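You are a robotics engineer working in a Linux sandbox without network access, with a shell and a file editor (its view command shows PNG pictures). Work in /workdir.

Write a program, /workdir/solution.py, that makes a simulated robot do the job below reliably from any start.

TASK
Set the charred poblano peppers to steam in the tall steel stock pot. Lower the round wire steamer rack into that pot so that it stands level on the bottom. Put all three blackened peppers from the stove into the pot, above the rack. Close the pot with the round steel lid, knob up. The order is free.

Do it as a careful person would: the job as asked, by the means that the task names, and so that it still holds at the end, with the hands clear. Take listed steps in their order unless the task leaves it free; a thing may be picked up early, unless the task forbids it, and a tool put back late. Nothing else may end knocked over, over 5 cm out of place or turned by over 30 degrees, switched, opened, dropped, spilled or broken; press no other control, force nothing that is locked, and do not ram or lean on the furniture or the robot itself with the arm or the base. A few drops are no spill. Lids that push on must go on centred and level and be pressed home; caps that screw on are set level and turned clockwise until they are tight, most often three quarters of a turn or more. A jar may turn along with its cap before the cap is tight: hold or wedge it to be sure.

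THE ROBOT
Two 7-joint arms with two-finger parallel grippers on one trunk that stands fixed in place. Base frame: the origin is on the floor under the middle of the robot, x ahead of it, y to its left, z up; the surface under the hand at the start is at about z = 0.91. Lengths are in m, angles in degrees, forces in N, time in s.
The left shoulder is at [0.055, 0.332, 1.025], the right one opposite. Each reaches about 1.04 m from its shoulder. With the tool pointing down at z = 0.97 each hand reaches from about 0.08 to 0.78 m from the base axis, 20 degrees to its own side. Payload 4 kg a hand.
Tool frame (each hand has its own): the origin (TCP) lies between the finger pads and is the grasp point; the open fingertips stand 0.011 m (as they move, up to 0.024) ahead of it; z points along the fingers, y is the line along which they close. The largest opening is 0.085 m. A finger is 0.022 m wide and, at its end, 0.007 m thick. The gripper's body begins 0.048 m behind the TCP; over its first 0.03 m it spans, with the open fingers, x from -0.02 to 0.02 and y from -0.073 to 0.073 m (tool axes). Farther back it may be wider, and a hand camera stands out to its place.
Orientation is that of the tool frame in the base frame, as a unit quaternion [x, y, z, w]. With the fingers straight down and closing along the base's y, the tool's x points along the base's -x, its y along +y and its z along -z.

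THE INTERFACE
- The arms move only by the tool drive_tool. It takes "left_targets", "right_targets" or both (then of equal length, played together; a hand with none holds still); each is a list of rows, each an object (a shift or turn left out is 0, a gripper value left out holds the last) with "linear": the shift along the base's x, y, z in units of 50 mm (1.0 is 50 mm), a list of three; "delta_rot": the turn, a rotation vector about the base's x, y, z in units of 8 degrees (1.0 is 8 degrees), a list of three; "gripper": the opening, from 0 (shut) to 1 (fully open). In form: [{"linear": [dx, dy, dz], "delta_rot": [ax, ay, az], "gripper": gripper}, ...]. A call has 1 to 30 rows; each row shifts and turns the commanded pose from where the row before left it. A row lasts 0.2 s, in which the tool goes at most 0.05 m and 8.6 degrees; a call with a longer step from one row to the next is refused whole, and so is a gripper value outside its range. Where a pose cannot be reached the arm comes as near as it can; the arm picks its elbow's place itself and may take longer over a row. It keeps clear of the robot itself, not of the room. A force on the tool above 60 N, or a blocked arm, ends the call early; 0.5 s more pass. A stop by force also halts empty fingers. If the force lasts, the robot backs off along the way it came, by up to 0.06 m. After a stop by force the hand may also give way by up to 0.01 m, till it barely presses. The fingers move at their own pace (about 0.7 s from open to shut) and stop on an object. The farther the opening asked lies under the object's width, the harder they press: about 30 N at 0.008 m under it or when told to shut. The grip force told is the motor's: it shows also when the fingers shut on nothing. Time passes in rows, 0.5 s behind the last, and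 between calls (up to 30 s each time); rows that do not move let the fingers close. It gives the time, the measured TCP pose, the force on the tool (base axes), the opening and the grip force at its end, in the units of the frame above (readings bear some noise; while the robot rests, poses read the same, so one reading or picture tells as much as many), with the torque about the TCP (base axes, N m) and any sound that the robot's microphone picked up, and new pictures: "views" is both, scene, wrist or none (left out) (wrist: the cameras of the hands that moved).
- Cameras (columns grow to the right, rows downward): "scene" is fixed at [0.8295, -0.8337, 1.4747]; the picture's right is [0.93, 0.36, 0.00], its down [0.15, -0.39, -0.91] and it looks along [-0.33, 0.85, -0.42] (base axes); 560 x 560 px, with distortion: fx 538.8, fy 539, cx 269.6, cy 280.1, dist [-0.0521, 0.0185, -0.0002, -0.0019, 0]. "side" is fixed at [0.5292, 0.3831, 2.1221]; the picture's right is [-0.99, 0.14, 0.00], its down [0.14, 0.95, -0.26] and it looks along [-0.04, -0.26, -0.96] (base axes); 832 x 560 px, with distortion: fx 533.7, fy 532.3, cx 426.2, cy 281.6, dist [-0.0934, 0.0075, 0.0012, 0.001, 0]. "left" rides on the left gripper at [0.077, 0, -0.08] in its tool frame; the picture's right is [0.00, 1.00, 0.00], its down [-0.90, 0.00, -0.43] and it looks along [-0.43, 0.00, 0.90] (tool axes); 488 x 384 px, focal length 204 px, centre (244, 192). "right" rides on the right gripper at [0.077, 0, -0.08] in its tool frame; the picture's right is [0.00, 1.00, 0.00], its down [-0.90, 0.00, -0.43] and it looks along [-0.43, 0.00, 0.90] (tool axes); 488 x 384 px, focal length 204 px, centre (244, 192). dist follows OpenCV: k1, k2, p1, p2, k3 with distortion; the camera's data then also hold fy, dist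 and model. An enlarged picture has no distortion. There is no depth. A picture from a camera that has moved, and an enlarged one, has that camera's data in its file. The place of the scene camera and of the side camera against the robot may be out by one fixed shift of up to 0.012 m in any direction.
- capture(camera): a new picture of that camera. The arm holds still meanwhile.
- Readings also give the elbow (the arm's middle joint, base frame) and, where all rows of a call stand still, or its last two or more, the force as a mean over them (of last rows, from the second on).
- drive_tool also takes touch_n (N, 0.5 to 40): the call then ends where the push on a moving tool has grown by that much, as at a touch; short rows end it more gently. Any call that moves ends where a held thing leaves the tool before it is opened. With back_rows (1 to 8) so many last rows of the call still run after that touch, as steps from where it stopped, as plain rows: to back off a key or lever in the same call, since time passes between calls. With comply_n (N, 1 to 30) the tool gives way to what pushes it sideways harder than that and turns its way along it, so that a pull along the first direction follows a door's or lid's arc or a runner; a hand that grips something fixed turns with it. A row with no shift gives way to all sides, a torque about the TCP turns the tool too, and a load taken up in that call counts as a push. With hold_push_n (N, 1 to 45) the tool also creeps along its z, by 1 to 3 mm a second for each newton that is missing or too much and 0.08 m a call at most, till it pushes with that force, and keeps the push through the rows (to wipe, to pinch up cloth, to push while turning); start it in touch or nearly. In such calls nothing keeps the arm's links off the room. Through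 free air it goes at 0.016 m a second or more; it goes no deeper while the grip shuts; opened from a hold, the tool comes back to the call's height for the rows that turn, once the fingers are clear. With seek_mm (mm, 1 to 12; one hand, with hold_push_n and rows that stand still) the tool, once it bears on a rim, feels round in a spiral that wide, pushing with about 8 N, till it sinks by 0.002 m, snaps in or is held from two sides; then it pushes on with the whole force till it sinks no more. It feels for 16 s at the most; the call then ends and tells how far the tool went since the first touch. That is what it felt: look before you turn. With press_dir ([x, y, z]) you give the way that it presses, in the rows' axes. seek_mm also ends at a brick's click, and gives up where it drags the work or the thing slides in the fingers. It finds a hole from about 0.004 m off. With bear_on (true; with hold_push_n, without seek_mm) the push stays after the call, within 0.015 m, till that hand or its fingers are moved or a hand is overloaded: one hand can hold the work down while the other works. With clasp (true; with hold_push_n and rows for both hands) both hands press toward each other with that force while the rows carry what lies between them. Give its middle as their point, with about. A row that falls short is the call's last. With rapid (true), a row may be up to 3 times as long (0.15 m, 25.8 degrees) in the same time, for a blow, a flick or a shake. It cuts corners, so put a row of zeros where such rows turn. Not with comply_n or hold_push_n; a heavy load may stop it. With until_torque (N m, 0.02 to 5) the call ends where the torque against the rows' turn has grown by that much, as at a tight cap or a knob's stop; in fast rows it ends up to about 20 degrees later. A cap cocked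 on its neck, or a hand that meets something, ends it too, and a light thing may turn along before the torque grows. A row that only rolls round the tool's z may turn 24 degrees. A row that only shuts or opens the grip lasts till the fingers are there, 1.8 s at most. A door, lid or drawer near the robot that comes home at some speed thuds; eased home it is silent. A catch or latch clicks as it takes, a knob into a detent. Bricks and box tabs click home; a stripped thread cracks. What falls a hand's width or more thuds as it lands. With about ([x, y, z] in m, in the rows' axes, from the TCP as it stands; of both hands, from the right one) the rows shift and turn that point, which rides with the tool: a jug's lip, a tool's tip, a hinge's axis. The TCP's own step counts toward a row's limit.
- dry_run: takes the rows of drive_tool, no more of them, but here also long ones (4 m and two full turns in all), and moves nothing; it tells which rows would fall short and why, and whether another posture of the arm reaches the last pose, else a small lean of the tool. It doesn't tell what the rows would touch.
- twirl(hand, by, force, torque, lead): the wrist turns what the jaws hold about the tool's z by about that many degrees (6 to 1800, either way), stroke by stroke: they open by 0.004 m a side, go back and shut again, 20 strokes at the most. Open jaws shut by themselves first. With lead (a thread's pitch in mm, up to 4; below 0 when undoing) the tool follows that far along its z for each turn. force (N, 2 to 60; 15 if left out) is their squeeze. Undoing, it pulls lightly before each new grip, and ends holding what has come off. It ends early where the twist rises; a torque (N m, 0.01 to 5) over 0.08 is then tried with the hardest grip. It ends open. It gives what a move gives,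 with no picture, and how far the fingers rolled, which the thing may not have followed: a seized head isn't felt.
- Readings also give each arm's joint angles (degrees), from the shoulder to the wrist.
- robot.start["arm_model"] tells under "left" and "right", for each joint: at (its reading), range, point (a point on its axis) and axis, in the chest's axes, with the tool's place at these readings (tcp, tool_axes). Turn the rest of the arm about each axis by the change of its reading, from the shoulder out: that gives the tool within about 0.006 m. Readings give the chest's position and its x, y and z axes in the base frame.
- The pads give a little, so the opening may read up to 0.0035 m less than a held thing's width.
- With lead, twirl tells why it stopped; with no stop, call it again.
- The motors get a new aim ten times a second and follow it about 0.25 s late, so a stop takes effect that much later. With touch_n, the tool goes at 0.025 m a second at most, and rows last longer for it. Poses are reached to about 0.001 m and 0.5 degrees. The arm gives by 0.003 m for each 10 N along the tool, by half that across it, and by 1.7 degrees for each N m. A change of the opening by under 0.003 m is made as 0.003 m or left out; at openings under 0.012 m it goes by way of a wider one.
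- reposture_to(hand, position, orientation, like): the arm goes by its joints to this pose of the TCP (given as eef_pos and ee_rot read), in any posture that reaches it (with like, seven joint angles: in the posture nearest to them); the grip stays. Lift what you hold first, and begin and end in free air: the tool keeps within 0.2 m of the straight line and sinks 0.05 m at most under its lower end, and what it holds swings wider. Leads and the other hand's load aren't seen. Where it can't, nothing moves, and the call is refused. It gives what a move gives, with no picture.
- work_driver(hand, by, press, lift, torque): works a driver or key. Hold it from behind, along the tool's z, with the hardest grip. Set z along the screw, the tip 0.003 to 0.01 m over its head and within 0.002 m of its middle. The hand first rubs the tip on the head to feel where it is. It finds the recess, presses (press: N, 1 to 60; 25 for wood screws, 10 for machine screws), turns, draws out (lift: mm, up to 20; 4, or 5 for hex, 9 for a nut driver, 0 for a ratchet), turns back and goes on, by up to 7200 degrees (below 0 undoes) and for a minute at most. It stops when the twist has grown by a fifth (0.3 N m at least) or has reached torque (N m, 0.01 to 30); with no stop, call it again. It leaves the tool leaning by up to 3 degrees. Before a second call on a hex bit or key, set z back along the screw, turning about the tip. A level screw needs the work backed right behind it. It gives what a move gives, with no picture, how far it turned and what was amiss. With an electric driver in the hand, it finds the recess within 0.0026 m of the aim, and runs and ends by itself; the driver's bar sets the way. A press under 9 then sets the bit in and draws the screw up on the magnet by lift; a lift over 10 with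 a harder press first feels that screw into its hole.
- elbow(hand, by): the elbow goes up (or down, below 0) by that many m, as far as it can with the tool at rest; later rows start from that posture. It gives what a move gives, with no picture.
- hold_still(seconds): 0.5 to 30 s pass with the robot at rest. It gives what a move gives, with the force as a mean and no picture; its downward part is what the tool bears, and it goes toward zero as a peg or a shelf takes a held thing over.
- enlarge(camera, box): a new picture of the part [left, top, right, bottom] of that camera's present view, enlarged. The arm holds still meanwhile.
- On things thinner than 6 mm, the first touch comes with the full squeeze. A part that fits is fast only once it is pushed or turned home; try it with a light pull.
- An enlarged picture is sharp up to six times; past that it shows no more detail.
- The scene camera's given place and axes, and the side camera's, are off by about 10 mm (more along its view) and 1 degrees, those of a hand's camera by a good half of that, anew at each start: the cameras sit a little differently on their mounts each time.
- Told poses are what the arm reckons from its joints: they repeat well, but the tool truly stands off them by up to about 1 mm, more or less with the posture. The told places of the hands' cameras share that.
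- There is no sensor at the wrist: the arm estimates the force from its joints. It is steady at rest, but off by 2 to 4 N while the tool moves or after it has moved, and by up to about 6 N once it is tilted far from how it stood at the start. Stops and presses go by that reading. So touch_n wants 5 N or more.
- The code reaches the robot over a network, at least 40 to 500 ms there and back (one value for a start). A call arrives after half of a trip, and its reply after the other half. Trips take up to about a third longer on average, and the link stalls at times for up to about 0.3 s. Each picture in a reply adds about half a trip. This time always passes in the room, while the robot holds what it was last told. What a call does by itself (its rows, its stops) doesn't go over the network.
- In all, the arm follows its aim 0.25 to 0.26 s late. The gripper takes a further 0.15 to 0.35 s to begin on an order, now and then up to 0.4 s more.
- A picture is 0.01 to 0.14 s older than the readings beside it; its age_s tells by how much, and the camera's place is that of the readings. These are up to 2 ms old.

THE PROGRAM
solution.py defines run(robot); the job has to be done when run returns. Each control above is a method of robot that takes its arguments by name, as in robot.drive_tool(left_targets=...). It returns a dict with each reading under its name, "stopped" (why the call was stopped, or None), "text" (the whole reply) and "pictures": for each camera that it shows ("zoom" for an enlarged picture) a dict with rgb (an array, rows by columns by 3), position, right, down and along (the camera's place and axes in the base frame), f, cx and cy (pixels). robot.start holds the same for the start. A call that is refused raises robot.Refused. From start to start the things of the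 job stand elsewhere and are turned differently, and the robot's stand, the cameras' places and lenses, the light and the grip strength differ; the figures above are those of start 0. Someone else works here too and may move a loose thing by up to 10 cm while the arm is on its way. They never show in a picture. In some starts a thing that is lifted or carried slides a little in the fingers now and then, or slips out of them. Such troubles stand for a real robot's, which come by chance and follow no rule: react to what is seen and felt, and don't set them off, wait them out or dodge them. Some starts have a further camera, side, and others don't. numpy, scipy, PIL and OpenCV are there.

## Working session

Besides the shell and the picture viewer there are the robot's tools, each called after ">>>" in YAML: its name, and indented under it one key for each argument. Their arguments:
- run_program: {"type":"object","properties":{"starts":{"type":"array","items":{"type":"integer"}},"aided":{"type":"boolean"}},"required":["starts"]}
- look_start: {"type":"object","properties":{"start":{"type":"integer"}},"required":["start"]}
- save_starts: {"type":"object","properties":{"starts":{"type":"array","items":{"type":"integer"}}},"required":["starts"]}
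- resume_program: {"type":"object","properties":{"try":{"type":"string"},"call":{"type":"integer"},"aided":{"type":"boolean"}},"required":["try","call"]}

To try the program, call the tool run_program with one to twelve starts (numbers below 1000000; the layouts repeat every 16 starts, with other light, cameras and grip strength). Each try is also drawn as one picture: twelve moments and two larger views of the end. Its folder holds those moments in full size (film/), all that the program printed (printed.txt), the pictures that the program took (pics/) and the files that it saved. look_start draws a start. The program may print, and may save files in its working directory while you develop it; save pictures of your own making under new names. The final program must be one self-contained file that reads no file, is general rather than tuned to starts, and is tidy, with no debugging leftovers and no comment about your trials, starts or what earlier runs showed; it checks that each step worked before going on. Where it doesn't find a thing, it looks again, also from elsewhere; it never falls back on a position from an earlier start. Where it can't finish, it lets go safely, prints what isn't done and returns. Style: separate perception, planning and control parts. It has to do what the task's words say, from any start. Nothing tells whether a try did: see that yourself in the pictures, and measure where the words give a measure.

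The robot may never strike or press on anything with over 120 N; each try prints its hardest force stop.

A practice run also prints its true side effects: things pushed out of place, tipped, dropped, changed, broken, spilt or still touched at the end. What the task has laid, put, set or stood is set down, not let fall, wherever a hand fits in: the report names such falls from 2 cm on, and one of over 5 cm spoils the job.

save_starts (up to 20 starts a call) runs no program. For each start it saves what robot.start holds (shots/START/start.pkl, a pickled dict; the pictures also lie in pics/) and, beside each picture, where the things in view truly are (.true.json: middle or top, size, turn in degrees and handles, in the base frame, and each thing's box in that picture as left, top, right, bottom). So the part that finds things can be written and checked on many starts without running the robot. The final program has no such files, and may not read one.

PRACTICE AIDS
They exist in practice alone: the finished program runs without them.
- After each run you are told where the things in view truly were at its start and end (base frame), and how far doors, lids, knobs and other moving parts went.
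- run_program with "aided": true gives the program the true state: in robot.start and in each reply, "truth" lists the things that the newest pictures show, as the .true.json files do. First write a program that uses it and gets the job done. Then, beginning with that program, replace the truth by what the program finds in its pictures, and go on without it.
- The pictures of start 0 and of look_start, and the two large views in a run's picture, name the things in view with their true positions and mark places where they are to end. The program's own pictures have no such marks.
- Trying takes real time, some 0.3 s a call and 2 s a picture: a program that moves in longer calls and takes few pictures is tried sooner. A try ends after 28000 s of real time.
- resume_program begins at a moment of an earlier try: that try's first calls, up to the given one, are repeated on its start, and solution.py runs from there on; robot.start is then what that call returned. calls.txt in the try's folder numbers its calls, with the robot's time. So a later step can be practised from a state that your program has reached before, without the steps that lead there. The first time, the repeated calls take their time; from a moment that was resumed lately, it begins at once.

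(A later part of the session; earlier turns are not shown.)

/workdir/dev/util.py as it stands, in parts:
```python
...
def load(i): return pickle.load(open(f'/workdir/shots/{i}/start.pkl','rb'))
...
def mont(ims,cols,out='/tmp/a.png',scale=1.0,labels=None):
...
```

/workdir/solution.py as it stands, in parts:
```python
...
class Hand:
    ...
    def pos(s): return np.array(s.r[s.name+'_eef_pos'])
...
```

View /tmp/a.png

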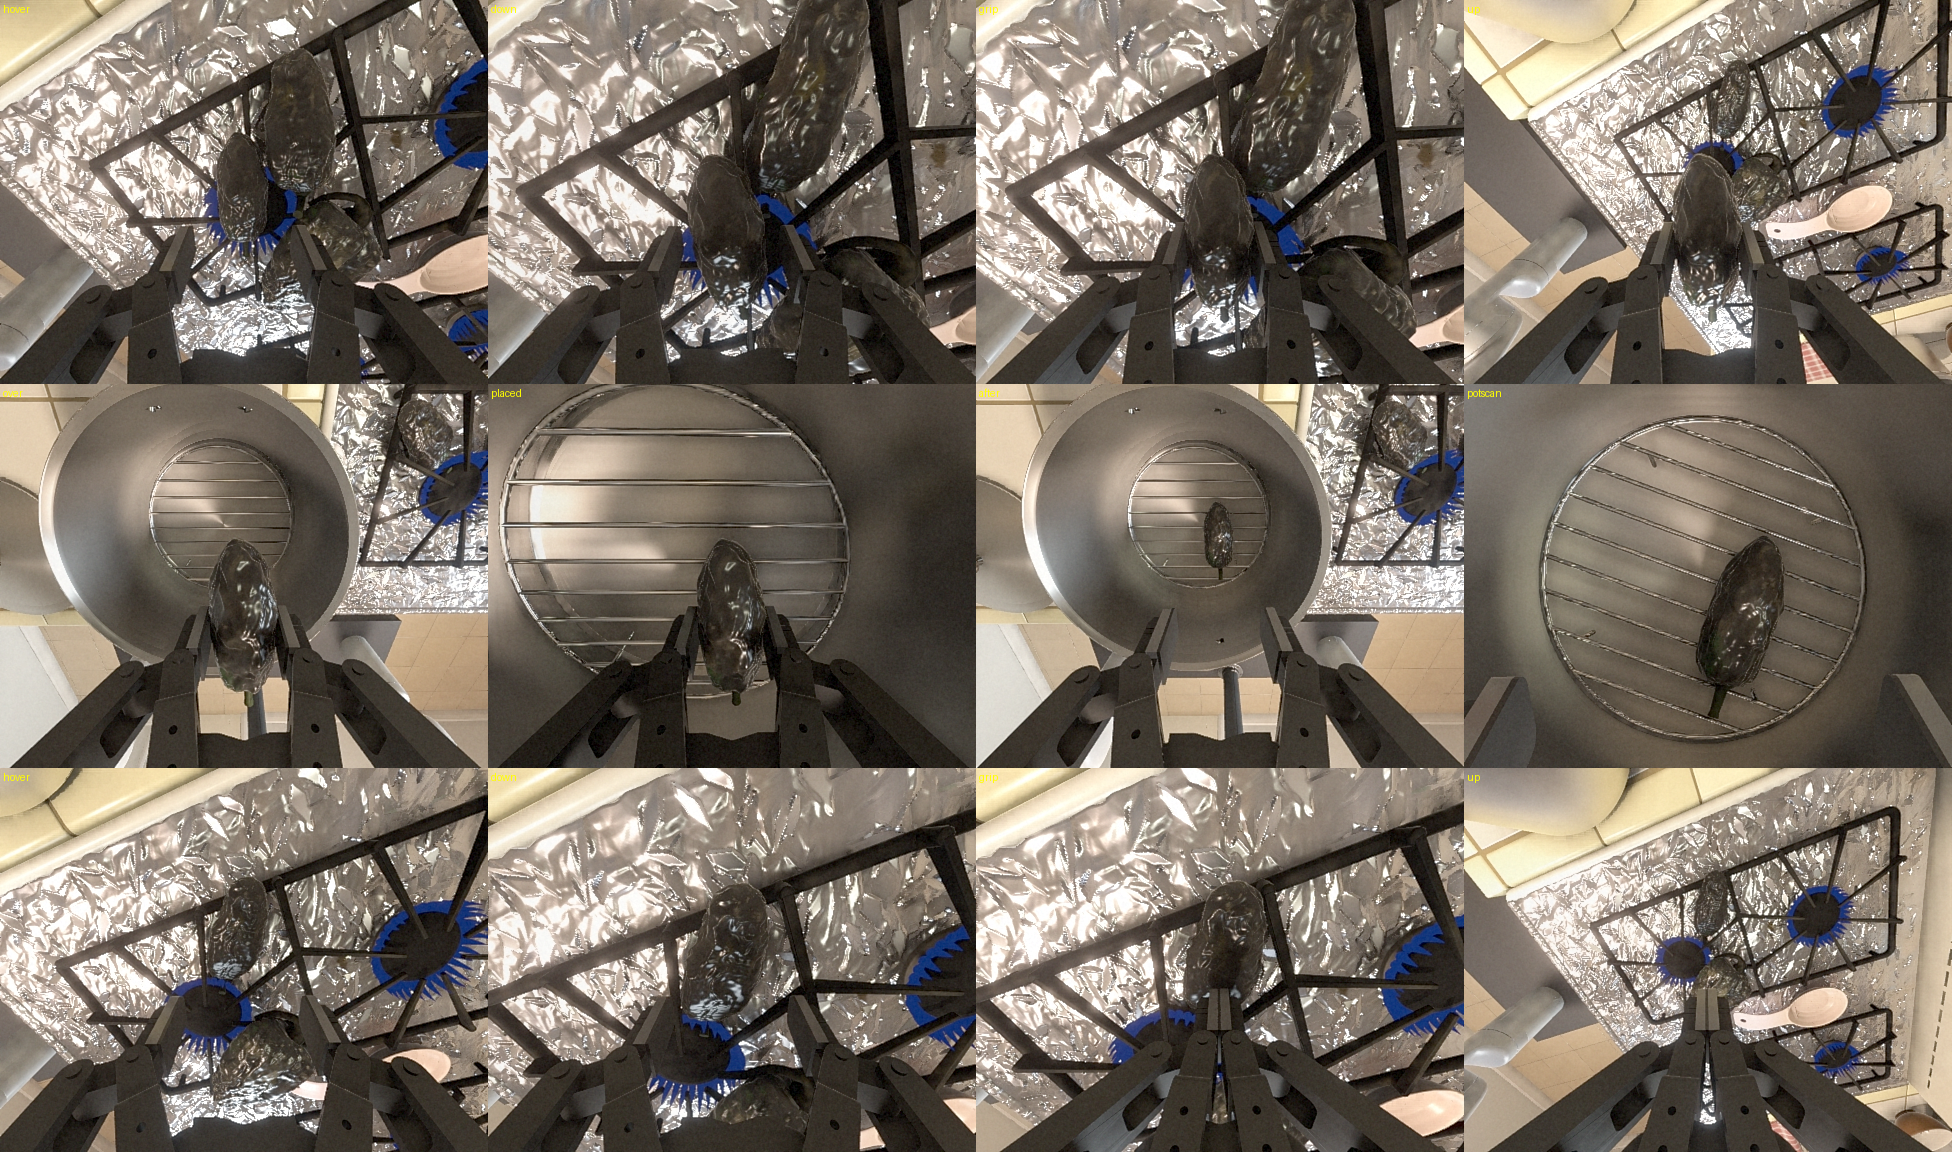

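```bash
mkdir -p /workdir/dev/parts; cd /workdir; cat > dev/parts/00_head.py <<'E'
"""Steam three charred peppers: rack into the stock pot, peppers on it, lid on top."""
from collections import namedtuple

import cv2
import numpy as np
from scipy import ndimage, optimize
from scipy.spatial.transform import Rotation

FULL_OPENING = 0.085
CAMERA_PLACE = np.array([0.077, 0.0, -0.08])    # hand camera, tool frame
CAMERA_PITCH = 25.4                             # its angle to the fingers
PICTURE_SIZE = np.array([488, 384])
FOCAL = 203.9
WORKTOP = 0.912
TRAVEL_Z = 1.20


class Trouble(Exception):
    """A step that cannot be carried out."""


def unit(degrees):
    return np.array([np.cos(np.radians(degrees)), np.sin(np.radians(degrees))])


def bearing(vector):
    return np.degrees(np.arctan2(vector[1], vector[0]))


def wrap(degrees, period=360.0):
    return (degrees + period / 2) % period - period / 2


def spin(degrees):
    return Rotation.from_euler("z", degrees, degrees=True).as_matrix()


def at(xy, z):
    return np.array([xy[0], xy[1], z], float)


class Pose(namedtuple("Pose", "pos yaw lean")):
    """Tool pose. yaw is the bearing of the tool's x (the camera's side). lean swings the
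    fingers from straight down toward that bearing and toward its left, in degrees."""
    DOWN = np.diag([1.0, -1.0, -1.0])

    def __new__(cls, pos, yaw, lean=(0.0, 0.0)):
        return super().__new__(cls, np.array(pos, float), float(yaw), np.array(lean, float))

    @classmethod
    def from_axes(cls, pos, axes, near_yaw):
        z = axes[:, 2]
        tilt = np.arccos(np.clip(-z[2], -1, 1)) * z[:2] / max(np.hypot(*z[:2]), 1e-9)
        upright = Rotation.from_rotvec([-tilt[1], tilt[0], 0]).as_matrix() @ axes
        yaw = near_yaw + wrap(bearing(upright[:, 0]) - near_yaw)
        return cls(pos, yaw, spin(-yaw)[:2, :2] @ np.degrees(tilt))

    @property
    def axes(self):
        swing = Rotation.from_rotvec([self.lean[1], -self.lean[0], 0], degrees=True)
        return spin(self.yaw) @ swing.as_matrix() @ self.DOWN

    def to(self, pos):
        return Pose(pos, self.yaw, self.lean)

    def at_height(self, z):
        return self.to(at(self.pos, z))

    def toward(self, other, share):
        return Pose(*(a + share * (b - a) for a, b in zip(self, other)))

    def carry(self, points):
        """Points of the tool frame in the base frame."""
        return points @ self.axes.T + self.pos


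def fingertip_lead(opening):
    """How far the fingertips stand ahead of the TCP; the fingers swing on 57 mm links."""
    return np.sqrt(0.057 ** 2 - (opening / 2 - 0.0055) ** 2) - 0.0324

E
cat > dev/parts/20_reach.py <<'E'

class Reach:
    """Where an arm can hold its tool, elbow up and with the wrist clear of wall cabinets."""
    WRIST_BEND = 112.0
    HEADROOM = (0.62, 1.37)     # beyond this x the wrist stays under this z

    def __init__(self, start, side):
        model = start["arm_model"][side]
        joints = np.array(model["point"])
        self.shoulder = np.array(start["chest position"]) + joints[1] @ np.array(start["chest axes"])
        self.upper = np.linalg.norm(joints[3] - joints[1])
        self.fore = np.linalg.norm(joints[5] - joints[3])
        self.hand = np.linalg.norm(model["tcp"] - joints[5])

    def heading(self, pos):
        return bearing(pos[:2] - self.shoulder[:2])

    def distance(self, pos):
        return np.linalg.norm(pos[..., :2] - self.shoulder[:2], axis=-1)

    def _allows(self, pos, fingers):
        wrist = pos - self.hand * fingers
        span = np.linalg.norm(wrist - self.shoulder, axis=1, keepdims=True)
        out = (wrist - self.shoulder) / span
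        up = [0, 0, 1] - out * out[:, 2:]
        up /= np.linalg.norm(up, axis=1, keepdims=True)
        along = (span ** 2 + self.upper ** 2 - self.fore ** 2) / (2 * span)
        elbow = self.shoulder + along * out + np.sqrt(np.maximum(self.upper ** 2 - along ** 2, 0)) * up
        bend = np.sum((wrist - elbow) * fingers, axis=1) / self.fore
        x, z = self.HEADROOM
        return ((span[:, 0] < self.upper + self.fore - 0.010)
                & (bend > np.cos(np.radians(self.WRIST_BEND)))
                & (wrist[:, 0] < x + 2 * np.maximum(z - wrist[:, 2], 0)))

    def extra_lean(self, pose):
        """The least further lean away from the shoulder that brings a pose within reach."""
        extra = np.arange(0, 65, 0.25)
        lean = spin(pose.yaw)[:2, :2] @ pose.lean + np.outer(extra, unit(self.heading(pose.pos)))
        angle = np.radians(np.linalg.norm(lean, axis=1, keepdims=True))
        fingers = np.hstack([np.radians(lean) * np.sinc(angle / np.pi), -np.cos(angle)])
        allowed = self._allows(pose.pos, fingers)
        return extra[allowed.argmax()] if allowed.any() else np.inf

    def fit(self, pose):
        extra = self.extra_lean(pose)
        if np.isinf(extra):
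            raise Trouble(f"{np.round(pose.pos, 2)} is out of reach")
        return Pose(pose.pos, pose.yaw, pose.lean + extra * unit(self.heading(pose.pos) - pose.yaw))

    def viewpoint(self, target, camera_z, shift=(0.0, 0.0)):
        """A pose with the camera as nearly over the target as reach and the fingers allow."""
        yaw = self.heading(target)
        for back in np.arange(0, 0.4, 0.01):
            camera = at(target[:2] - back * unit(yaw) + shift, camera_z)
            sight = np.degrees(np.arctan2(back, camera_z - target[2]))
            aim = Pose(camera, yaw, (sight + CAMERA_PITCH - 11, 0))
            pose = aim.to(camera - aim.axes @ CAMERA_PLACE)
            if self.extra_lean(pose) == 0:
                return pose
        raise Trouble(f"no view of {np.round(target, 2)}")

E
cat > dev/parts/30_arm.py <<'E'

class Arm:
    """Moves one arm and takes pictures with its camera."""

    def __init__(self, robot, side):
        self.robot, self.side = robot, side
        self.reach = Reach(robot.start, side)
        self.reply = robot.start
        self.mount = np.zeros(6)
        model = robot.start["arm_model"][side]
        self.pose = self._measured(np.copysign(180, model["at"][6] * model["axis"][6][2]))

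    def _measured(self, near_yaw):
        axes = Rotation.from_quat(self.reply[f"{self.side}_ee_rot"]).as_matrix()
        return Pose.from_axes(self.reply[f"{self.side}_eef_pos"], axes, near_yaw)

    @property
    def opening(self):
        return self.reply[f"{self.side}_gripper_width"]

    def _drive(self, rows, **options):
        self.reply = self.robot.drive_tool(**{f"{self.side}_targets": rows}, **options)
        return self.reply["stopped"]

    def _steps(self, start, goal, stride, eased):
        """Poses from start to goal, each within reach and one row from the last."""
        turn = abs(goal.yaw - start.yaw) + np.linalg.norm(goal.lean - start.lean)
        count = max(np.linalg.norm(goal.pos - start.pos) / stride, turn / 7.0)
        shares = np.linspace(0, 1, int(count * (1.5 if eased else 1)) + 2)[1:]
        if eased:
            shares = shares ** 2 * (3 - 2 * shares)
        return [self.reach.fit(start.toward(goal, share)) for share in shares]

    def move(self, *goals, stride=0.045, touch=None):
        """Go through the goals on straight lines. Gives why it stopped short, or None."""
        path, start = [self.pose], self.pose
        for goal in goals:
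            for step in self._steps(start, goal, stride, eased=touch is None):
                last = path[-1]
                parts = int(np.degrees(Rotation.from_matrix(step.axes @ last.axes.T).magnitude()) / 7.9) + 1
                path += [last.toward(step, (k + 1) / parts) for k in range(parts)]
            start = goal
        options = {} if touch is None else {"touch_n": touch}
        for first in range(0, len(path) - 1, 30):
            leg = path[first:first + 31]
            rows = [{"linear": ((b.pos - a.pos) / 0.05).tolist(),
                     "delta_rot": (Rotation.from_matrix(b.axes @ a.axes.T).as_rotvec(degrees=True) / 8).tolist()}
                    for a, b in zip(leg, leg[1:])]
            stopped = self._drive(rows, **options)
            measured = self._measured(leg[len(leg) // 2].yaw)
            if stopped or np.linalg.norm(measured.pos - leg[-1].pos) > 0.006:
                self.pose = measured
                return stopped or "fell short"
            self.pose = leg[-1]
        return None

    def grip(self, opening):
        self._drive([{"gripper": float(np.clip(opening / FULL_OPENING, 0, 1))}])
        return self.opening

    def unwind(self):
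        """Turn the camera outward and take the posture with all joints mid-range."""
        x, y, _ = self.pose.pos
        self.move(Pose((x, y, TRAVEL_Z), self.pose.yaw / 2))
        self.home = Pose((x + 0.04, y, TRAVEL_Z), 0, (10, 0))
        self.reply = self.robot.reposture_to(
            hand=self.side, position=self.home.pos.tolist(), like=[0, 10, 0, 80, 0, 80, 0],
            orientation=Rotation.from_matrix(self.home.axes).as_quat().tolist())
        self.pose = self._measured(0)

E
cat > dev/rec.py <<'E'

import pickle, sys, time
np.set_printoptions(precision=4, suppress=True, linewidth=200)
class Rec:
    def __init__(s, robot):
        s._r=robot; s.start=robot.start; s.Refused=robot.Refused; s.log=[]; s.tag=''; s.truth={}; s.width={'left':0.085,'right':0.085}; s.n=0; s.clock=0
    def __getattr__(s,name):
        f=getattr(s._r,name)
        def call(**kw):
            r=f(**kw); s.n+=1
            for h in s.width:
                s.width[h]=r.get(h+'_gripper_width',s.width[h])
            s.clock=r.get('clock',s.clock)
            fr=sys._getframe(1); st=[]
            while fr and len(st)<6: st.append(fr.f_code.co_name); fr=fr.f_back
            e=dict(n=s.n,call=name,tag=s.tag,stack=st,clock=s.clock,kw={k:v for k,v in kw.items() if 'targets' not in k},width=dict(s.width),
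                   reply={k:v for k,v in r.items() if k not in('pictures',)})
            if r.get('pictures'):
                p=dict(list(r['pictures'].values())[0]); p['png']=cv2.imencode('.png',p.pop('rgb'))[1]; e['pic']=p
            s.log.append(e)
            if r.get('stopped'): print('   [stop]',s.n,s.clock,r['stopped'][:150])
            if 'out of reach' in r['text']: print('   [reach]',s.n,[l for l in r['text'].split('\n') if 'out of reach' in l])
            return r
        return call
    def save(s): pickle.dump(s.log,open('log.pkl','wb'))
E
cat > dev/collect.py <<'E'

def run(robot):
    robot=Rec(robot)
    try: job(robot)
    finally: robot.save()
def zoom_box(pose,target,half):
    P=np.array([at(target[:2]+half*unit(a),target[2]) for a in range(0,360,30)])
    q=(P-pose.pos)@pose.axes-CAMERA_PLACE; c,s=unit(CAMERA_PITCH)
    d=-s*q[:,0]+c*q[:,2]; uv=np.c_[q[:,1]/d,(-c*q[:,0]-s*q[:,2])/d]*FOCAL+PICTURE_SIZE/2
    return [*np.maximum(uv.min(0),0).astype(int).tolist(),*np.minimum(uv.max(0),PICTURE_SIZE).astype(int).tolist()]
def job(robot):
    L=Arm(robot,'left');R=Arm(robot,'right')
    def shot(A,tag,target=None,half=None):
        robot.tag=tag
        r=robot.capture(camera=A.side) if target is None else robot.enlarge(camera=A.side,box=zoom_box(A.pose,target,half))
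        return r['truth']
    def camat(c,yaw,lean=CAMERA_PITCH):
        p=Pose(c,yaw,(lean,0)); return p.to(p.pos-p.axes@CAMERA_PLACE)
    T={}
    for A in (L,R): A.unwind()
    for A,c in ((L,np.array([0.55,0.25,1.30])),(R,np.array([0.55,-0.30,1.30]))):
        for d,yaw,lean in (((0,0,0),0,25.4),((0,0,0),65,25.4),((0,0.08,0),0,25.4),((-0.07,0,0),0,25.4),((0,0,0),0,8),((0.03,0,0),0,45),((0,0,0),-65,25.4),((0,-0.08,0),0,25.4)):
            A.move(camat(c+d,yaw,lean))
            for t in shot(A,'cal'):
                if 'centre' in t: T.setdefault(t['name'],{})[tuple(t['size']) if 'size' in t else 0]=np.array(t['centre'])
        if A is L:
            A.move(camat([0.55,0.03,1.30],-25)); shot(A,'survey')
            for name,z,cz,half in (('tamale pot',1.103,1.31,0.14),('steamer rack',0.948,1.24,0.125),('tamale pot lid',0.92,1.24,0.14)):
                tg=at(list(T[name].values())[0],z)
                for sh in ((0,0),(0,0.05)):
                    A.move(A.reach.viewpoint(tg,cz,sh)); shot(A,name,tg,half)
            A.move(A.home)
    peps=np.array(list(T['charred poblano pepper'].values())); tg=at(peps.mean(0),0.97)
    for sh in [np.zeros(2)]+[0.035*unit(a) for a in range(15,360,60)]:
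        R.move(R.reach.viewpoint(tg,1.24,sh)); shot(R,'stove',tg,0.125)
    tg=at(list(T['tamale pot'].values())[0],1.103)
    R.move(R.reach.viewpoint(tg,1.31)); shot(R,'tamale pot',tg,0.14)
    R.move(R.home)
E
cat dev/parts/00_head.py dev/parts/20_reach.py dev/parts/30_arm.py dev/rec.py dev/collect.py > solution.py
```

```text
(no output)
```

>>> run_program:
  starts: [0,3,8,11,12,13]
  aided: true

```text
start 0: the program ran to its end; ended at 101 s after 68 calls; force stops 0; side effects: none; picture: runs/005_start0/film.png
truly, at the start (base frame, m): steamer rack middle [0.73, 0.27, 0.931], turned -90.0 degrees; tamale pot top [0.5, 0.07, 0.917], turned 0.0 degrees; charred poblano pepper middle [0.551, -0.247, 0.968], turned 70.0 degrees; tamale pot middle [0.5, 0.07, 1.008], turned 0.0 degrees; charred poblano pepper middle [0.613, -0.215, 0.964], turned 73.0 degrees; charred poblano pepper middle [0.585, -0.334, 0.972], turned -144.0 degrees; tamale pot lid middle [0.449, 0.434, 0.942], turned 178.0 degrees; burner cap middle [0.55, -0.275, 0.93], turned -90.0 degrees; left rear burner knob middle [0.314, -0.255, 0.832], turned to 128.0 degrees (shut 0.0, open 170.0); oven dial middle [0.314, -0.45, 0.832], turned to 0.0 degrees (shut 0.0, open 270.0); burner grate middle [0.665, -0.275, 0.93], turned -90.0 degrees; left front burner knob middle [0.314, -0.145, 0.832], turned to 128.0 degrees (shut 0.0, open 170.0); burner cap middle [0.55, -0.625, 0.93], turned -90.0 degrees; top drawer middle [0.528, 0.165, 0.78], slid to 0.0 (shut 0.0, open 0.475); spoon rest middle [0.703, -0.458, 0.924], turned -1.0 degrees; right rear burner knob middle [0.314, -0.645, 0.832], turned to 128.0 degrees (shut 0.0, open 170.0)
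truly, at the end (base frame, m): steamer rack middle [0.73, 0.27, 0.931], turned -90.0 degrees; tamale pot top [0.5, 0.07, 0.917], turned 0.0 degrees; charred poblano pepper middle [0.551, -0.247, 0.968], turned 70.0 degrees; tamale pot middle [0.5, 0.07, 1.008], turned 0.0 degrees; charred poblano pepper middle [0.613, -0.215, 0.964], turned 73.0 degrees; charred poblano pepper middle [0.585, -0.334, 0.972], turned -144.0 degrees; tamale pot lid middle [0.449, 0.434, 0.942], turned 178.0 degrees; burner cap middle [0.55, -0.275, 0.93], turned -90.0 degrees; burner grate middle [0.665, -0.275, 0.93], turned -90.0 degrees; left rear burner knob middle [0.314, -0.255, 0.832], turned to 128.0 degrees (shut 0.0, open 170.0); burner cap middle [0.55, -0.625, 0.93], turned -90.0 degrees; left front burner knob middle [0.314, -0.145, 0.832], turned to 128.0 degrees (shut 0.0, open 170.0); spoon rest middle [0.703, -0.458, 0.924], turned -1.0 degrees
truly, parts that move: left rear burner knob turns from 0 (shut) to 170 (open) degrees: 128 at the start, 128 to 128 on the way, 128 at the end; oven dial turns from 0 (shut) to 270 (open) degrees: 0 at the start, 0 to 0 on the way, 0 at the end; left front burner knob turns from 0 (shut) to 170 (open) degrees: 128 at the start, 128 to 128 on the way, 128 at the end; top drawer slides from 0 (shut) to 475 (open) mm: 0 at the start, 0 to 0 on the way, 0 at the end; right rear burner knob turns from 0 (shut) to 170 (open) degrees: 128 at the start, 128 to 128 on the way, 128 at the end; dial turns from 0 (shut) to 355 (open) degrees: 0 at the start, 0 to 0 on the way, 0 at the end

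start 3: the program ran to its end; ended at 118 s after 68 calls; force stops 0; side effects: none; picture: runs/005_start3/film.png
truly, at the start (base frame, m): steamer rack middle [0.78, 0.17, 0.931], turned -90.0 degrees; tamale pot top [0.55, -0.03, 0.917], turned 0.0 degrees; charred poblano pepper middle [0.601, -0.347, 0.968], turned 70.0 degrees; tamale pot middle [0.55, -0.03, 1.008], turned 0.0 degrees; charred poblano pepper middle [0.663, -0.315, 0.964], turned 73.0 degrees; charred poblano pepper middle [0.635, -0.434, 0.972], turned -144.0 degrees; tamale pot lid middle [0.507, 0.282, 0.942], turned 161.0 degrees; left rear burner knob middle [0.364, -0.355, 0.832], turned to 128.0 degrees (shut 0.0, open 170.0); burner cap middle [0.6, -0.375, 0.93], turned -90.0 degrees; left front burner knob middle [0.364, -0.245, 0.832], turned to 128.0 degrees (shut 0.0, open 170.0); oven dial middle [0.364, -0.55, 0.832], turned to 0.0 degrees (shut 0.0, open 270.0); burner grate middle [0.715, -0.375, 0.93], turned -90.0 degrees; tongs middle [0.457, 0.672, 0.927], turned 0.0 degrees
truly, at the end (base frame, m): steamer rack middle [0.78, 0.17, 0.931], turned -90.0 degrees; tamale pot top [0.55, -0.03, 0.917], turned 0.0 degrees; charred poblano pepper middle [0.601, -0.347, 0.968], turned 70.0 degrees; tamale pot middle [0.55, -0.03, 1.008], turned 0.0 degrees; charred poblano pepper middle [0.663, -0.315, 0.964], turned 73.0 degrees; charred poblano pepper middle [0.635, -0.434, 0.972], turned -144.0 degrees; tamale pot lid middle [0.507, 0.282, 0.942], turned 161.0 degrees; burner cap middle [0.6, -0.375, 0.93], turned -90.0 degrees; left rear burner knob middle [0.364, -0.355, 0.832], turned to 128.0 degrees (shut 0.0, open 170.0); left front burner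 knob middle [0.364, -0.245, 0.832], turned to 128.0 degrees (shut 0.0, open 170.0); burner grate middle [0.715, -0.375, 0.93], turned -90.0 degrees; oven dial middle [0.364, -0.55, 0.832], turned to 0.0 degrees (shut 0.0, open 270.0); tongs middle [0.457, 0.672, 0.927], turned 0.0 degrees
truly, parts that move: left rear burner knob turns from 0 (shut) to 170 (open) degrees: 128 at the start, 128 to 128 on the way, 128 at the end; left front burner knob turns from 0 (shut) to 170 (open) degrees: 128 at the start, 128 to 128 on the way, 128 at the end; oven dial turns from 0 (shut) to 270 (open) degrees: 0 at the start, 0 to 0 on the way, 0 at the end; top drawer slides from 0 (shut) to 475 (open) mm: 0 at the start, 0 to 0 on the way, 0 at the end; dial turns from 0 (shut) to 355 (open) degrees: 0 at the start, 0 to 0 on the way, 0 at the end

start 8: the program ran to its end; ended at 116 s after 68 calls; force stops 0; side effects: none; picture: runs/005_start8/film.png
truly, at the start (base frame, m): steamer rack middle [0.831, 0.185, 0.931], turned 179.0 degrees; tamale pot top [0.551, -0.031, 0.918], turned -179.0 degrees; charred poblano pepper middle [0.651, -0.297, 0.968], turned 70.0 degrees; tamale pot middle [0.551, -0.03, 1.009], turned -179.0 degrees; charred poblano pepper middle [0.713, -0.265, 0.964], turned 73.0 degrees; charred poblano pepper middle [0.685, -0.384, 0.972], turned -144.0 degrees; tamale pot lid middle [0.543, 0.345, 0.942], turned -154.0 degrees; left rear burner knob middle [0.414, -0.305, 0.832], turned to 128.0 degrees (shut 0.0, open 170.0); left front burner knob middle [0.414, -0.195, 0.832], turned to 128.0 degrees (shut 0.0, open 170.0); burner cap middle [0.65, -0.325, 0.93], turned -90.0 degrees; oven dial middle [0.414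, -0.5, 0.832], turned to 0.0 degrees (shut 0.0, open 270.0); burner grate middle [0.765, -0.325, 0.93], turned -90.0 degrees
truly, at the end (base frame, m): steamer rack middle [0.831, 0.185, 0.931], turned 179.0 degrees; tamale pot top [0.551, -0.031, 0.918], turned -179.0 degrees; charred poblano pepper middle [0.651, -0.297, 0.968], turned 70.0 degrees; tamale pot middle [0.551, -0.03, 1.009], turned -179.0 degrees; charred poblano pepper middle [0.713, -0.265, 0.964], turned 73.0 degrees; charred poblano pepper middle [0.685, -0.384, 0.972], turned -144.0 degrees; tamale pot lid middle [0.543, 0.345, 0.942], turned -154.0 degrees; burner cap middle [0.65, -0.325, 0.93], turned -90.0 degrees; left rear burner knob middle [0.414, -0.305, 0.832], turned to 128.0 degrees (shut 0.0, open 170.0); left front burner knob middle [0.414, -0.195, 0.832], turned to 128.0 degrees (shut 0.0, open 170.0); oven dial middle [0.414, -0.5, 0.832], turned to 0.0 degrees (shut 0.0, open 270.0); burner grate middle [0.765, -0.325, 0.93], turned -90.0 degrees
truly, parts that move: left rear burner knob turns from 0 (shut) to 170 (open) degrees: 128 at the start, 128 to 128 on the way, 128 at the end; left front burner knob turns from 0 (shut) to 170 (open) degrees: 128 at the start, 128 to 128 on the way, 128 at the end; oven dial turns from 0 (shut) to 270 (open) degrees: 0 at the start, 0 to 0 on the way, 0 at the end; top drawer slides from 0 (shut) to 475 (open) mm: 0 at the start, 0 to 0 on the way, 0 at the end; dial turns from 0 (shut) to 355 (open) degrees: 0 at the start, 0 to 0 on the way, 0 at the end

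start 11: the program ran to its end; ended at 103 s after 68 calls; force stops 0; side effects: none; picture: runs/005_start11/film.png
truly, at the start (base frame, m): steamer rack middle [0.83, 0.27, 0.931], turned -90.0 degrees; tamale pot top [0.494, 0.052, 0.917], turned 87.0 degrees; charred poblano pepper middle [0.651, -0.247, 0.968], turned 70.0 degrees; tamale pot middle [0.494, 0.052, 1.008], turned 87.0 degrees; charred poblano pepper middle [0.713, -0.215, 0.964], turned 73.0 degrees; charred poblano pepper middle [0.685, -0.334, 0.972], turned -144.0 degrees; tamale pot lid middle [0.499, 0.411, 0.942], turned -15.0 degrees; left rear burner knob middle [0.414, -0.255, 0.832], turned to 128.0 degrees (shut 0.0, open 170.0); oven dial middle [0.414, -0.45, 0.832], turned to 0.0 degrees (shut 0.0, open 270.0); burner cap middle [0.65, -0.275, 0.93], turned -90.0 degrees; left front burner knob middle [0.414, -0.145, 0.832], turned to 128.0 degrees (shut 0.0, open 170.0); right rear burner knob middle [0.414, -0.645, 0.832], turned to 128.0 degrees (shut 0.0, open 170.0); burner grate middle [0.765, -0.275, 0.93], turned -90.0 degrees; burner cap middle [0.65, -0.625, 0.93], turned -90.0 degrees
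truly, at the end (base frame, m): steamer rack middle [0.83, 0.27, 0.931], turned -90.0 degrees; tamale pot top [0.494, 0.052, 0.917], turned 87.0 degrees; charred poblano pepper middle [0.651, -0.247, 0.968], turned 70.0 degrees; tamale pot middle [0.494, 0.052, 1.008], turned 87.0 degrees; charred poblano pepper middle [0.713, -0.215, 0.964], turned 73.0 degrees; charred poblano pepper middle [0.685, -0.334, 0.972], turned -144.0 degrees; tamale pot lid middle [0.499, 0.411, 0.942], turned -15.0 degrees; burner cap middle [0.65, -0.275, 0.93], turned -90.0 degrees; left rear burner knob middle [0.414, -0.255, 0.832], turned to 128.0 degrees (shut 0.0, open 170.0); oven dial middle [0.414, -0.45, 0.832], turned to 0.0 degrees (shut 0.0, open 270.0); left front burner knob middle [0.414, -0.145, 0.832], turned to 128.0 degrees (shut 0.0, open 170.0); burner grate middle [0.765, -0.275, 0.93], turned -90.0 degrees
truly, parts that move: left rear burner knob turns from 0 (shut) to 170 (open) degrees: 128 at the start, 128 to 128 on the way, 128 at the end; oven dial turns from 0 (shut) to 270 (open) degrees: 0 at the start, 0 to 0 on the way, 0 at the end; left front burner knob turns from 0 (shut) to 170 (open) degrees: 128 at the start, 128 to 128 on the way, 128 at the end; right rear burner knob turns from 0 (shut) to 170 (open) degrees: 128 at the start, 128 to 128 on the way, 128 at the end; top drawer slides from 0 (shut) to 475 (open) mm: 0 at the start, 0 to 0 on the way, 0 at the end; dial turns from 0 (shut) to 355 (open) degrees: 0 at the start, 0 to 0 on the way, 0 at the end

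start 12: the program ran to its end; ended at 107 s after 68 calls; force stops 0; side effects: none; picture: runs/005_start12/film.png
truly, at the start (base frame, m): steamer rack middle [0.759, 0.347, 0.931], turned -87.0 degrees; tamale pot top [0.728, 0.011, 0.917], turned -13.0 degrees; charred poblano pepper middle [0.601, -0.297, 0.968], turned 70.0 degrees; tamale pot middle [0.728, 0.011, 1.008], turned -13.0 degrees; charred poblano pepper middle [0.663, -0.265, 0.964], turned 73.0 degrees; charred poblano pepper middle [0.635, -0.384, 0.972], turned -144.0 degrees; tamale pot lid middle [0.45, 0.317, 0.942], turned 1.0 degrees; left rear burner knob middle [0.364, -0.305, 0.832], turned to 128.0 degrees (shut 0.0, open 170.0); burner cap middle [0.6, -0.325, 0.93], turned -90.0 degrees; left front burner knob middle [0.364, -0.195, 0.832], turned to 128.0 degrees (shut 0.0, open 170.0); oven dial middle [0.364, -0.5, 0.832], turned to 0.0 degrees (shut 0.0, open 270.0); burner grate middle [0.715, -0.325, 0.93], turned -90.0 degrees; tongs middle [0.457, 0.722, 0.927], turned 0.0 degrees
truly, at the end (base frame, m): steamer rack middle [0.759, 0.347, 0.931], turned -87.0 degrees; tamale pot top [0.728, 0.011, 0.917], turned -13.0 degrees; charred poblano pepper middle [0.601, -0.297, 0.968], turned 70.0 degrees; tamale pot middle [0.728, 0.011, 1.008], turned -13.0 degrees; charred poblano pepper middle [0.663, -0.265, 0.964], turned 73.0 degrees; charred poblano pepper middle [0.635, -0.384, 0.972], turned -144.0 degrees; tamale pot lid middle [0.45, 0.317, 0.942], turned 1.0 degrees; burner cap middle [0.6, -0.325, 0.93], turned -90.0 degrees; left rear burner knob middle [0.364, -0.305, 0.832], turned to 128.0 degrees (shut 0.0, open 170.0); left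 front burner knob middle [0.364, -0.195, 0.832], turned to 128.0 degrees (shut 0.0, open 170.0); burner grate middle [0.715, -0.325, 0.93], turned -90.0 degrees; oven dial middle [0.364, -0.5, 0.832], turned to 0.0 degrees (shut 0.0, open 270.0)
truly, parts that move: left rear burner knob turns from 0 (shut) to 170 (open) degrees: 128 at the start, 128 to 128 on the way, 128 at the end; left front burner knob turns from 0 (shut) to 170 (open) degrees: 128 at the start, 128 to 128 on the way, 128 at the end; oven dial turns from 0 (shut) to 270 (open) degrees: 0 at the start, 0 to 0 on the way, 0 at the end; top drawer slides from 0 (shut) to 475 (open) mm: 0 at the start, 0 to 0 on the way, 0 at the end; dial turns from 0 (shut) to 355 (open) degrees: 0 at the start, 0 to 0 on the way, 0 at the end

start 13: the program ran to its end; ended at 93 s after 68 calls; force stops 0; side effects: none; picture: runs/005_start13/film.png
truly, at the start (base frame, m): steamer rack middle [0.712, 0.274, 0.931], turned 174.0 degrees; tamale pot top [0.5, 0.02, 0.917], turned 0.0 degrees; charred poblano pepper middle [0.551, -0.297, 0.968], turned 70.0 degrees; tamale pot middle [0.5, 0.02, 1.008], turned 0.0 degrees; charred poblano pepper middle [0.613, -0.265, 0.964], turned 73.0 degrees; charred poblano pepper middle [0.585, -0.384, 0.972], turned -144.0 degrees; tamale pot lid middle [0.403, 0.324, 0.942], turned -98.0 degrees; burner cap middle [0.55, -0.325, 0.93], turned -90.0 degrees; left rear burner knob middle [0.314, -0.305, 0.832], turned to 128.0 degrees (shut 0.0, open 170.0); left front burner knob middle [0.314, -0.195, 0.832], turned to 128.0 degrees (shut 0.0, open 170.0); oven dial middle [0.314, -0.5, 0.832], turned to 0.0 degrees (shut 0.0, open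 270.0); burner grate middle [0.665, -0.325, 0.93], turned -90.0 degrees; burner cap middle [0.55, -0.675, 0.93], turned -90.0 degrees; tongs middle [0.407, 0.722, 0.927], turned 0.0 degrees; top drawer middle [0.528, 0.115, 0.78], slid to 0.0 (shut 0.0, open 0.475); spoon rest middle [0.703, -0.508, 0.924], turned -1.0 degrees
truly, at the end (base frame, m): steamer rack middle [0.712, 0.274, 0.931], turned 174.0 degrees; tamale pot top [0.5, 0.02, 0.917], turned 0.0 degrees; charred poblano pepper middle [0.551, -0.297, 0.968], turned 70.0 degrees; tamale pot middle [0.5, 0.02, 1.008], turned 0.0 degrees; charred poblano pepper middle [0.613, -0.265, 0.964], turned 73.0 degrees; charred poblano pepper middle [0.585, -0.384, 0.972], turned -144.0 degrees; tamale pot lid middle [0.403, 0.324, 0.942], turned -98.0 degrees; burner cap middle [0.55, -0.325, 0.93], turned -90.0 degrees; burner grate middle [0.665, -0.325, 0.93], turned -90.0 degrees; left rear burner knob middle [0.314, -0.305, 0.832], turned to 128.0 degrees (shut 0.0, open 170.0); left front burner knob middle [0.314, -0.195, 0.832], turned to 128.0 degrees (shut 0.0, open 170.0)
truly, parts that move: left rear burner knob turns from 0 (shut) to 170 (open) degrees: 128 at the start, 128 to 128 on the way, 128 at the end; left front burner knob turns from 0 (shut) to 170 (open) degrees: 128 at the start, 128 to 128 on the way, 128 at the end; oven dial turns from 0 (shut) to 270 (open) degrees: 0 at the start, 0 to 0 on the way, 0 at the end; top drawer slides from 0 (shut) to 475 (open) mm: 0 at the start, 0 to 0 on the way, 0 at the end; dial turns from 0 (shut) to 355 (open) degrees: 0 at the start, 0 to 0 on the way, 0 at the end
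```

```bash
cd /workdir; ls runs; tail -n 5 runs/*/printed.txt | cut -c1-250 | tail -30
```

```text
002_start0
003_start0
004_start0
005_start0
005_start11
005_start12
005_start13
005_start3
005_start8
right go [ 0.45 -0.3   1.15] 0 [0. 0.] err [-0.0009  0.0014 -0.0004] 0.53 [143.4, -13.9, 129.0, 76.8, 10.6, 94.6, -12.5] elb [0.1471, -0.375, 1.4338] F [0.4, 1.3, -1.2] w 0.085 None 31.5
right go [ 0.55 -0.28  1.1 ] 0 [25.  0.] err [-0.001  -0.0001  0.0012] 0.39 [142.2, -9.0, 130.1, 95.4, 14.0, 54.4, -16.1] elb [0.1177, -0.3551, 1.441] F [-0.2, 0.3, -2.1] w 0.085 None 33.4
right go [ 0.55 -0.25  1.1 ] 0 [25.  0.] err [ 0.0009 -0.0002 -0.0009] 0.32 [146.5, -10.6, 128.7, 94.7, 18.1, 55.1, -22.7] elb [0.1291, -0.357, 1.4389] F [0.4, 0.3, -2.9] w 0.085 None 34.8
right go [ 0.55 -0.31  1.1 ] 0 [25.  0.] err [0.0001 0.0004 0.0007] 0.23 [137.4, -8.9, 130.4, 95.4, 11.0, 54.3, -9.4] elb [0.1148, -0.359, 1.441] F [-0.8, -0.1, -1.1] w 0.085 None 36.1

==> runs/003_start0/printed.txt <==
see [([0.501, 0.07, 0.936], -90.0, 0, [0.917, 0.955])]
l go [0.5  0.07 1.18] -90 [8. 0.] err [-0.4  1.   0.3] 0.42 [ 17.  27. -32.  51.  20. 100.  48.] F [0.0, 0.3, -1.5] w 0.0519 None 53.9 ["left joints allow a turn about the tool's z of: [140.0, -240.0]"]
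see [([0.501, 0.07, 0.936], -90.0, 0, [0.917, 0.955])]
see [([0.5, 0.07, 1.008], 0.0, 0, [0.912, 1.103])]
l go [0.4 0.4 1.2] 0 [10.  0.] err [-0.7  0.8 -0.1] 0.59 [-20.  -2.  -5.  81.  -3.  91.  15.] F [0.2, -2.4, 0.5] w 0.085 None 57.9 ["left joints allow a turn about the tool's z of: [160.0, -190.0]"]

==> runs/004_start0/printed.txt <==
    return self._answer()
           ~~~~~~~~~~~~^^
Refused: row 1 steps farther than a row can; nothing moved

==> runs/005_start0/printed.txt <==

==> runs/005_start11/printed.txt <==

==> runs/005_start12/printed.txt <==

==> runs/005_start13/printed.txt <==

==> runs/005_start3/printed.txt <==

==> runs/005_start8/printed.txt <==
```

```bash
cd /workdir; cat > dev/parts/10_view.py <<'E'

class View:
    """A hand camera's picture. mount is the camera's error on its bracket: a shift and a
    rotation vector in its own axes."""

    def __init__(self, picture, opening, mount):
        self.picture, self.opening = picture, opening
        self.rgb = picture["rgb"].astype(np.float32)
        self.grey = np.log(self.rgb.mean(axis=2) + 8)
        self.lens = np.array([[picture["f"], 0, picture["cx"] - 0.5],
                              [0, picture["f"], picture["cy"] - 0.5], [0, 0, 1]])
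        self.remount(mount)
        self.clear = self._beside_fingers()

    def remount(self, mount):
        told = np.array([self.picture[name] for name in ("right", "down", "along")]).T
        self.origin = self.picture["position"] + told @ mount[:3]
        self.axes = told @ Rotation.from_rotvec(mount[3:]).as_matrix()
        self.tool_axes = told @ CAMERA_AXES.T
        self.tool_pos = self.picture["position"] - self.tool_axes @ CAMERA_PLACE

    def project(self, points):
        seen = (points - self.origin) @ self.axes @ self.lens.T
        return seen[..., :2] / np.maximum(seen[..., 2:], 1e-3)

    def rays(self, pixels):
        return np.insert(pixels, 2, 1, axis=-1) @ np.linalg.inv(self.lens).T @ self.axes.T

    def to_level(self, z):
        """Homography from the picture to (x, y) on the level plane at z."""
        x, y, height = self.origin - [0, 0, z]
        return np.linalg.inv(self.lens @ self.axes.T @ [[1, 0, -x], [0, 1, -y], [0, 0, -height]])

    def _beside_fingers(self):
        """1 where the picture shows the room, 0 where the gripper may hide it."""
        half, tip = self.opening / 2, fingertip_lead(self.opening)
        blocks = [((-0.03, 0.03), (-0.04, 0.04), (-0.06, -0.055))]
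        for side in (-1, 1):
            blocks += [((-0.011, 0.011), (side * half, side * (half + 0.014)), (tip - 0.04, tip)),
                       ((-0.02, 0.02), (side * (half - 0.002), side * 0.075), (-0.065, tip - 0.043))]
        hidden = np.zeros(self.grey.shape, np.uint8)
        for block in blocks:
            corners = np.array(np.meshgrid(*block)).reshape(3, -1).T @ self.tool_axes.T + self.tool_pos
            cv2.fillConvexPoly(hidden, cv2.convexHull(self.project(corners).astype(np.int32)), 1)
        margin = 0.035 * self.lens[0, 0]
        return (cv2.distanceTransform(1 - hidden, cv2.DIST_L2, 3) > margin).astype(np.float32)

    def texture(self, fine=0.9, coarse=3.0):
        """The picture's detail, evened out for brightness and contrast."""
        detail = blur(self.grey, fine) - blur(self.grey, coarse)
        return detail / np.sqrt(blur(detail ** 2, coarse) + 1e-4)


def blur(image, sigma):
    return cv2.GaussianBlur(image, (0, 0), sigma)


def sample(image, pixels):
    """Bilinear values of an image at pixels of shape (rows, columns, 2); 0 outside."""
    return cv2.remap(image, pixels.astype(np.float32), None, cv2.INTER_LINEAR)


def warp(image, homography, shape):
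    """The image resampled to shape; homography leads from the result to the image."""
    return cv2.warpPerspective(image, homography, shape[::-1], flags=cv2.INTER_LINEAR | cv2.WARP_INVERSE_MAP)


def track_corners(views):
    """Corners of the first view and where they are in the others (NaN where lost)."""
    def trackable(view):
        detail = blur(view.grey, 0.7) - blur(view.grey, 6)
        return np.clip(128 + 60 * detail / np.sqrt(blur(detail ** 2, 8) + 1e-3), 0, 255).astype(np.uint8)

    first, base = views[0], trackable(views[0])
    room = cv2.erode(first.clear, np.ones((15, 15)), borderValue=0).astype(np.uint8)
    corners = cv2.goodFeaturesToTrack(base, 500, 0.03, 8, mask=room, blockSize=7)
    tracks = []
    for view in views[1:]:
        homography = np.linalg.inv(view.to_level(WORKTOP)) @ first.to_level(WORKTOP)
        other = warp(trackable(view), homography, base.shape)
        there, found, _ = cv2.calcOpticalFlowPyrLK(base, other, corners, None, winSize=(15, 15), maxLevel=2)
        back, _, _ = cv2.calcOpticalFlowPyrLK(other, base, there, None, winSize=(15, 15), maxLevel=2)
        pixels = cv2.perspectiveTransform(there, homography)
        seen = sample(cv2.erode(view.clear, np.ones((15, 15)), borderValue=0), pixels)[:, 0] > 0.99
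        good = seen & (found[:, 0] > 0) & (np.linalg.norm(back - corners, axis=2)[:, 0] < 0.5)
        tracks.append(np.where(good[:, None], pixels[:, 0], np.nan))
    tracks = np.array(tracks)
    keep = np.isfinite(tracks[..., 0]).sum(axis=0) >= 3
    return corners[keep, 0].astype(float), tracks[:, keep]


def calibrate(views):
    """The mount error that makes the corners tracked through the views meet in space."""
    corners, tracks = track_corners(views)
    seen = np.isfinite(tracks[..., :1])
    tracks = np.nan_to_num(tracks)
    spread = np.repeat([0.006, 0.012], 3)

    def misses(mount, nearness):
        for view in views:
            view.remount(mount)
        points = views[0].origin + views[0].rays(corners) / nearness[:, None]
        return (np.array([view.project(points) for view in views[1:]]) - tracks) * seen

    mount = np.zeros(6)
    nearness = np.full(len(corners), 1 / (views[0].origin[2] - WORKTOP))
    for scale in np.geomspace(6, 0.4, 25):
        miss = misses(mount, nearness)
        weight = 1 / (1 + np.sum(miss ** 2, axis=2, keepdims=True) / scale ** 2) ** 2 / scale ** 2
        by_mount = np.stack([(misses(mount + step, nearness) - miss) / 1e-5 for step in 1e-5 * np.eye(6)], axis=-1)
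        by_depth = (misses(mount, nearness + 1e-4) - miss) / 1e-4
        depth_depth = np.sum(weight * by_depth ** 2, axis=(0, 2)) + 1e-2
        depth_miss = np.sum(weight * by_depth * miss, axis=(0, 2))
        mixed = np.einsum("vpc,vpcm->pm", weight * by_depth, by_mount)
        normal = (np.einsum("vpcm,vpcn->mn", weight[..., None] * by_mount, by_mount)
                  - mixed.T @ (mixed / depth_depth[:, None]) + np.diag(spread ** -2))
        slope = (np.einsum("vpc,vpcm->m", weight * miss, by_mount)
                 - mixed.T @ (depth_miss / depth_depth) + mount / spread ** 2)
        step = -np.linalg.solve(normal, slope)
        mount = mount + step
        nearness = np.clip(nearness - (depth_miss + mixed @ step) / depth_depth, 0.3, 8)
    agreeing = np.sum((np.linalg.norm(misses(mount, nearness), axis=2) < 0.7) & seen[..., 0])
    calibrate.dbg = views[0].origin + views[0].rays(corners) / nearness[:, None], seen.sum()
    return mount, agreeing

E
sed -i 's/^PICTURE_SIZE = .*/CAMERA_AXES = np.array([[0, -0.903, -0.4296], [1, 0, 0], [0, -0.4296, 0.903]])  # right, down, along\nPICTURE_SIZE = np.array([488, 384])/' dev/parts/00_head.py
cat > dev/h.py <<'E'
import sys,glob,os,time
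sys.path.insert(0,'/workdir/dev')
from util import *
for f in sorted(glob.glob('/workdir/dev/parts/*.py')): exec(compile(open(f).read(),f,'exec'))
def getlog(run): return pickle.load(open(f'/workdir/runs/{run}/log.pkl','rb'))
def pic(e):
    p=dict(e['pic']); p['rgb']=cv2.imdecode(p['png'],cv2.IMREAD_UNCHANGED); return p
def view(e,mount=np.zeros(6)): return View(pic(e),e['width'][e['kw']['camera']],mount)
def shots(log,tag=None,cam=None): return [e for e in log if 'pic' in e and (tag is None or e['tag']==tag) and (cam is None or e['kw'].get('camera')==cam)]
def tr(e,name): return [t for t in e['reply']['truth'] if t['name']==name and 'centre' in t]
def gam(a,g=0.7): return (255*(np.clip(a,0,255)/255)**g).astype(np.uint8)
E
cat > dev/t2.py <<'E'
from h import *
ims=[];M={}
for s in (0,3,8,11,12,13):
    log=getlog(f'005_start{s}')
    for cam in ('left','right'):
        V=[view(e) for e in shots(log,'cal',cam)]
        t=time.time();m,n=calibrate(V);M[s,cam]=m
        P,tot=calibrate.dbg; z=P[:,2]; zz=z[abs(z-0.912)<0.012]
        m2,_=calibrate([view(e) for i,e in enumerate(shots(log,'cal',cam)) if i in(0,1,2,4,5,6)])
        print(s,cam,(m[:3]*1000).round(1),np.degrees(m[3:]).round(2),n,tot,len(P),'plane',np.median(zz).round(4),len(zz),'sub',((m2-m)[:3]*1000).round(1),np.degrees(m2-m)[3:].round(2),round(time.time()-t,2))
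        v=view(shots(log,'cal',cam)[0],m)
        im=cv2.resize(gam(v.rgb,0.6),None,fx=3,fy=3,interpolation=cv2.INTER_CUBIC)
        for sd in(-1,1):
            for y in (0.0425,0.0495):
              for x in (-0.011,0.011):
                for z in (0.011,-0.0265):
                    u=v.project(v.tool_pos+v.tool_axes@[x,sd*y,z]); cv2.circle(im,tuple(((u+.5)*3).astype(int).tolist()),2,(255,0,0),-1)
        ims.append(im[620:1020,230:1230])
pickle.dump(M,open('/workdir/dev/mounts.pkl','wb'))
mont(ims[:8],2,scale=0.9)
E
cd dev; python3 t2.py
```

```text
0 left [ 2.7 -2.6  9.5] [-0.33  0.16  0.24] 351 487 111 plane 0.9112 69 sub [-0.5 -0.1 -0.3] [-0.01  0.06 -0.03] 0.36
0 right [-0.4 -1.1 -5.1] [0.12 0.55 0.18] 1792 2184 451 plane 0.9102 255 sub [-0.1  0.  -0.1] [ 0.    0.01 -0.01] 0.39
3 left [-2.5 -3.1 -3.8] [-0.33 -0.39  0.43] 337 568 131 plane 0.9106 57 sub [-0.   0.   0.5] [-0.    0.    0.02] 0.31
3 right [-4.9 -3.4  2.8] [-0.25  0.47 -0.38] 1700 1996 410 plane 0.91 255 sub [-0.   0.1  0.1] [ 0.01  0.   -0.02] 0.4
8 left [ 3.6 -4.2 -0.3] [-0.   -0.15 -0.09] 233 336 74 plane 0.911 27 sub [-0.1 -0.   0.2] [-0.    0.02  0.04] 0.29
8 right [ 8.  -1.1 -3.8] [-0.41  0.19  0.23] 1723 2087 415 plane 0.9109 251 sub [-0.  -0.1 -0.1] [-0.02  0.01  0.02] 0.39
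11 left [ 2.3  1.4 17.2] [ 0.14 -0.42 -0.12] 259 417 100 plane 0.9118 48 sub [-0.4 -0.2 -1. ] [-0.04  0.05 -0.05] 0.3
11 right [ 1.7 -4.6  8.4] [ 0.56 -1.07 -0.11] 1824 2183 442 plane 0.9112 285 sub [ 0.   0.  -0.1] [ 0.   -0.    0.01] 0.43
12 left [-1.6  2.2 11. ] [-0.07 -0.22  0.25] 329 467 105 plane 0.9123 54 sub [ 0.4  0.1 -0.1] [ 0.02 -0.05  0.01] 0.3
12 right [ 2.7  6.9 -5.5] [0.07 0.26 0.05] 1796 2117 426 plane 0.9106 243 sub [ 0.1 -0.2 -0.1] [-0.03 -0.01  0.  ] 0.41
13 left [5.5 0.1 1.2] [-0.05  0.04  0.34] 370 603 137 plane 0.9136 55 sub [ 0.2 -0.1  0.7] [-0.01 -0.03  0.1 ] 0.33
13 right [-2.6 -4.2 12.1] [-0.    0.43  0.18] 1487 1905 408 plane 0.9114 249 sub [-0.   0.  -0.1] [ 0.    0.   -0.02] 0.44
```

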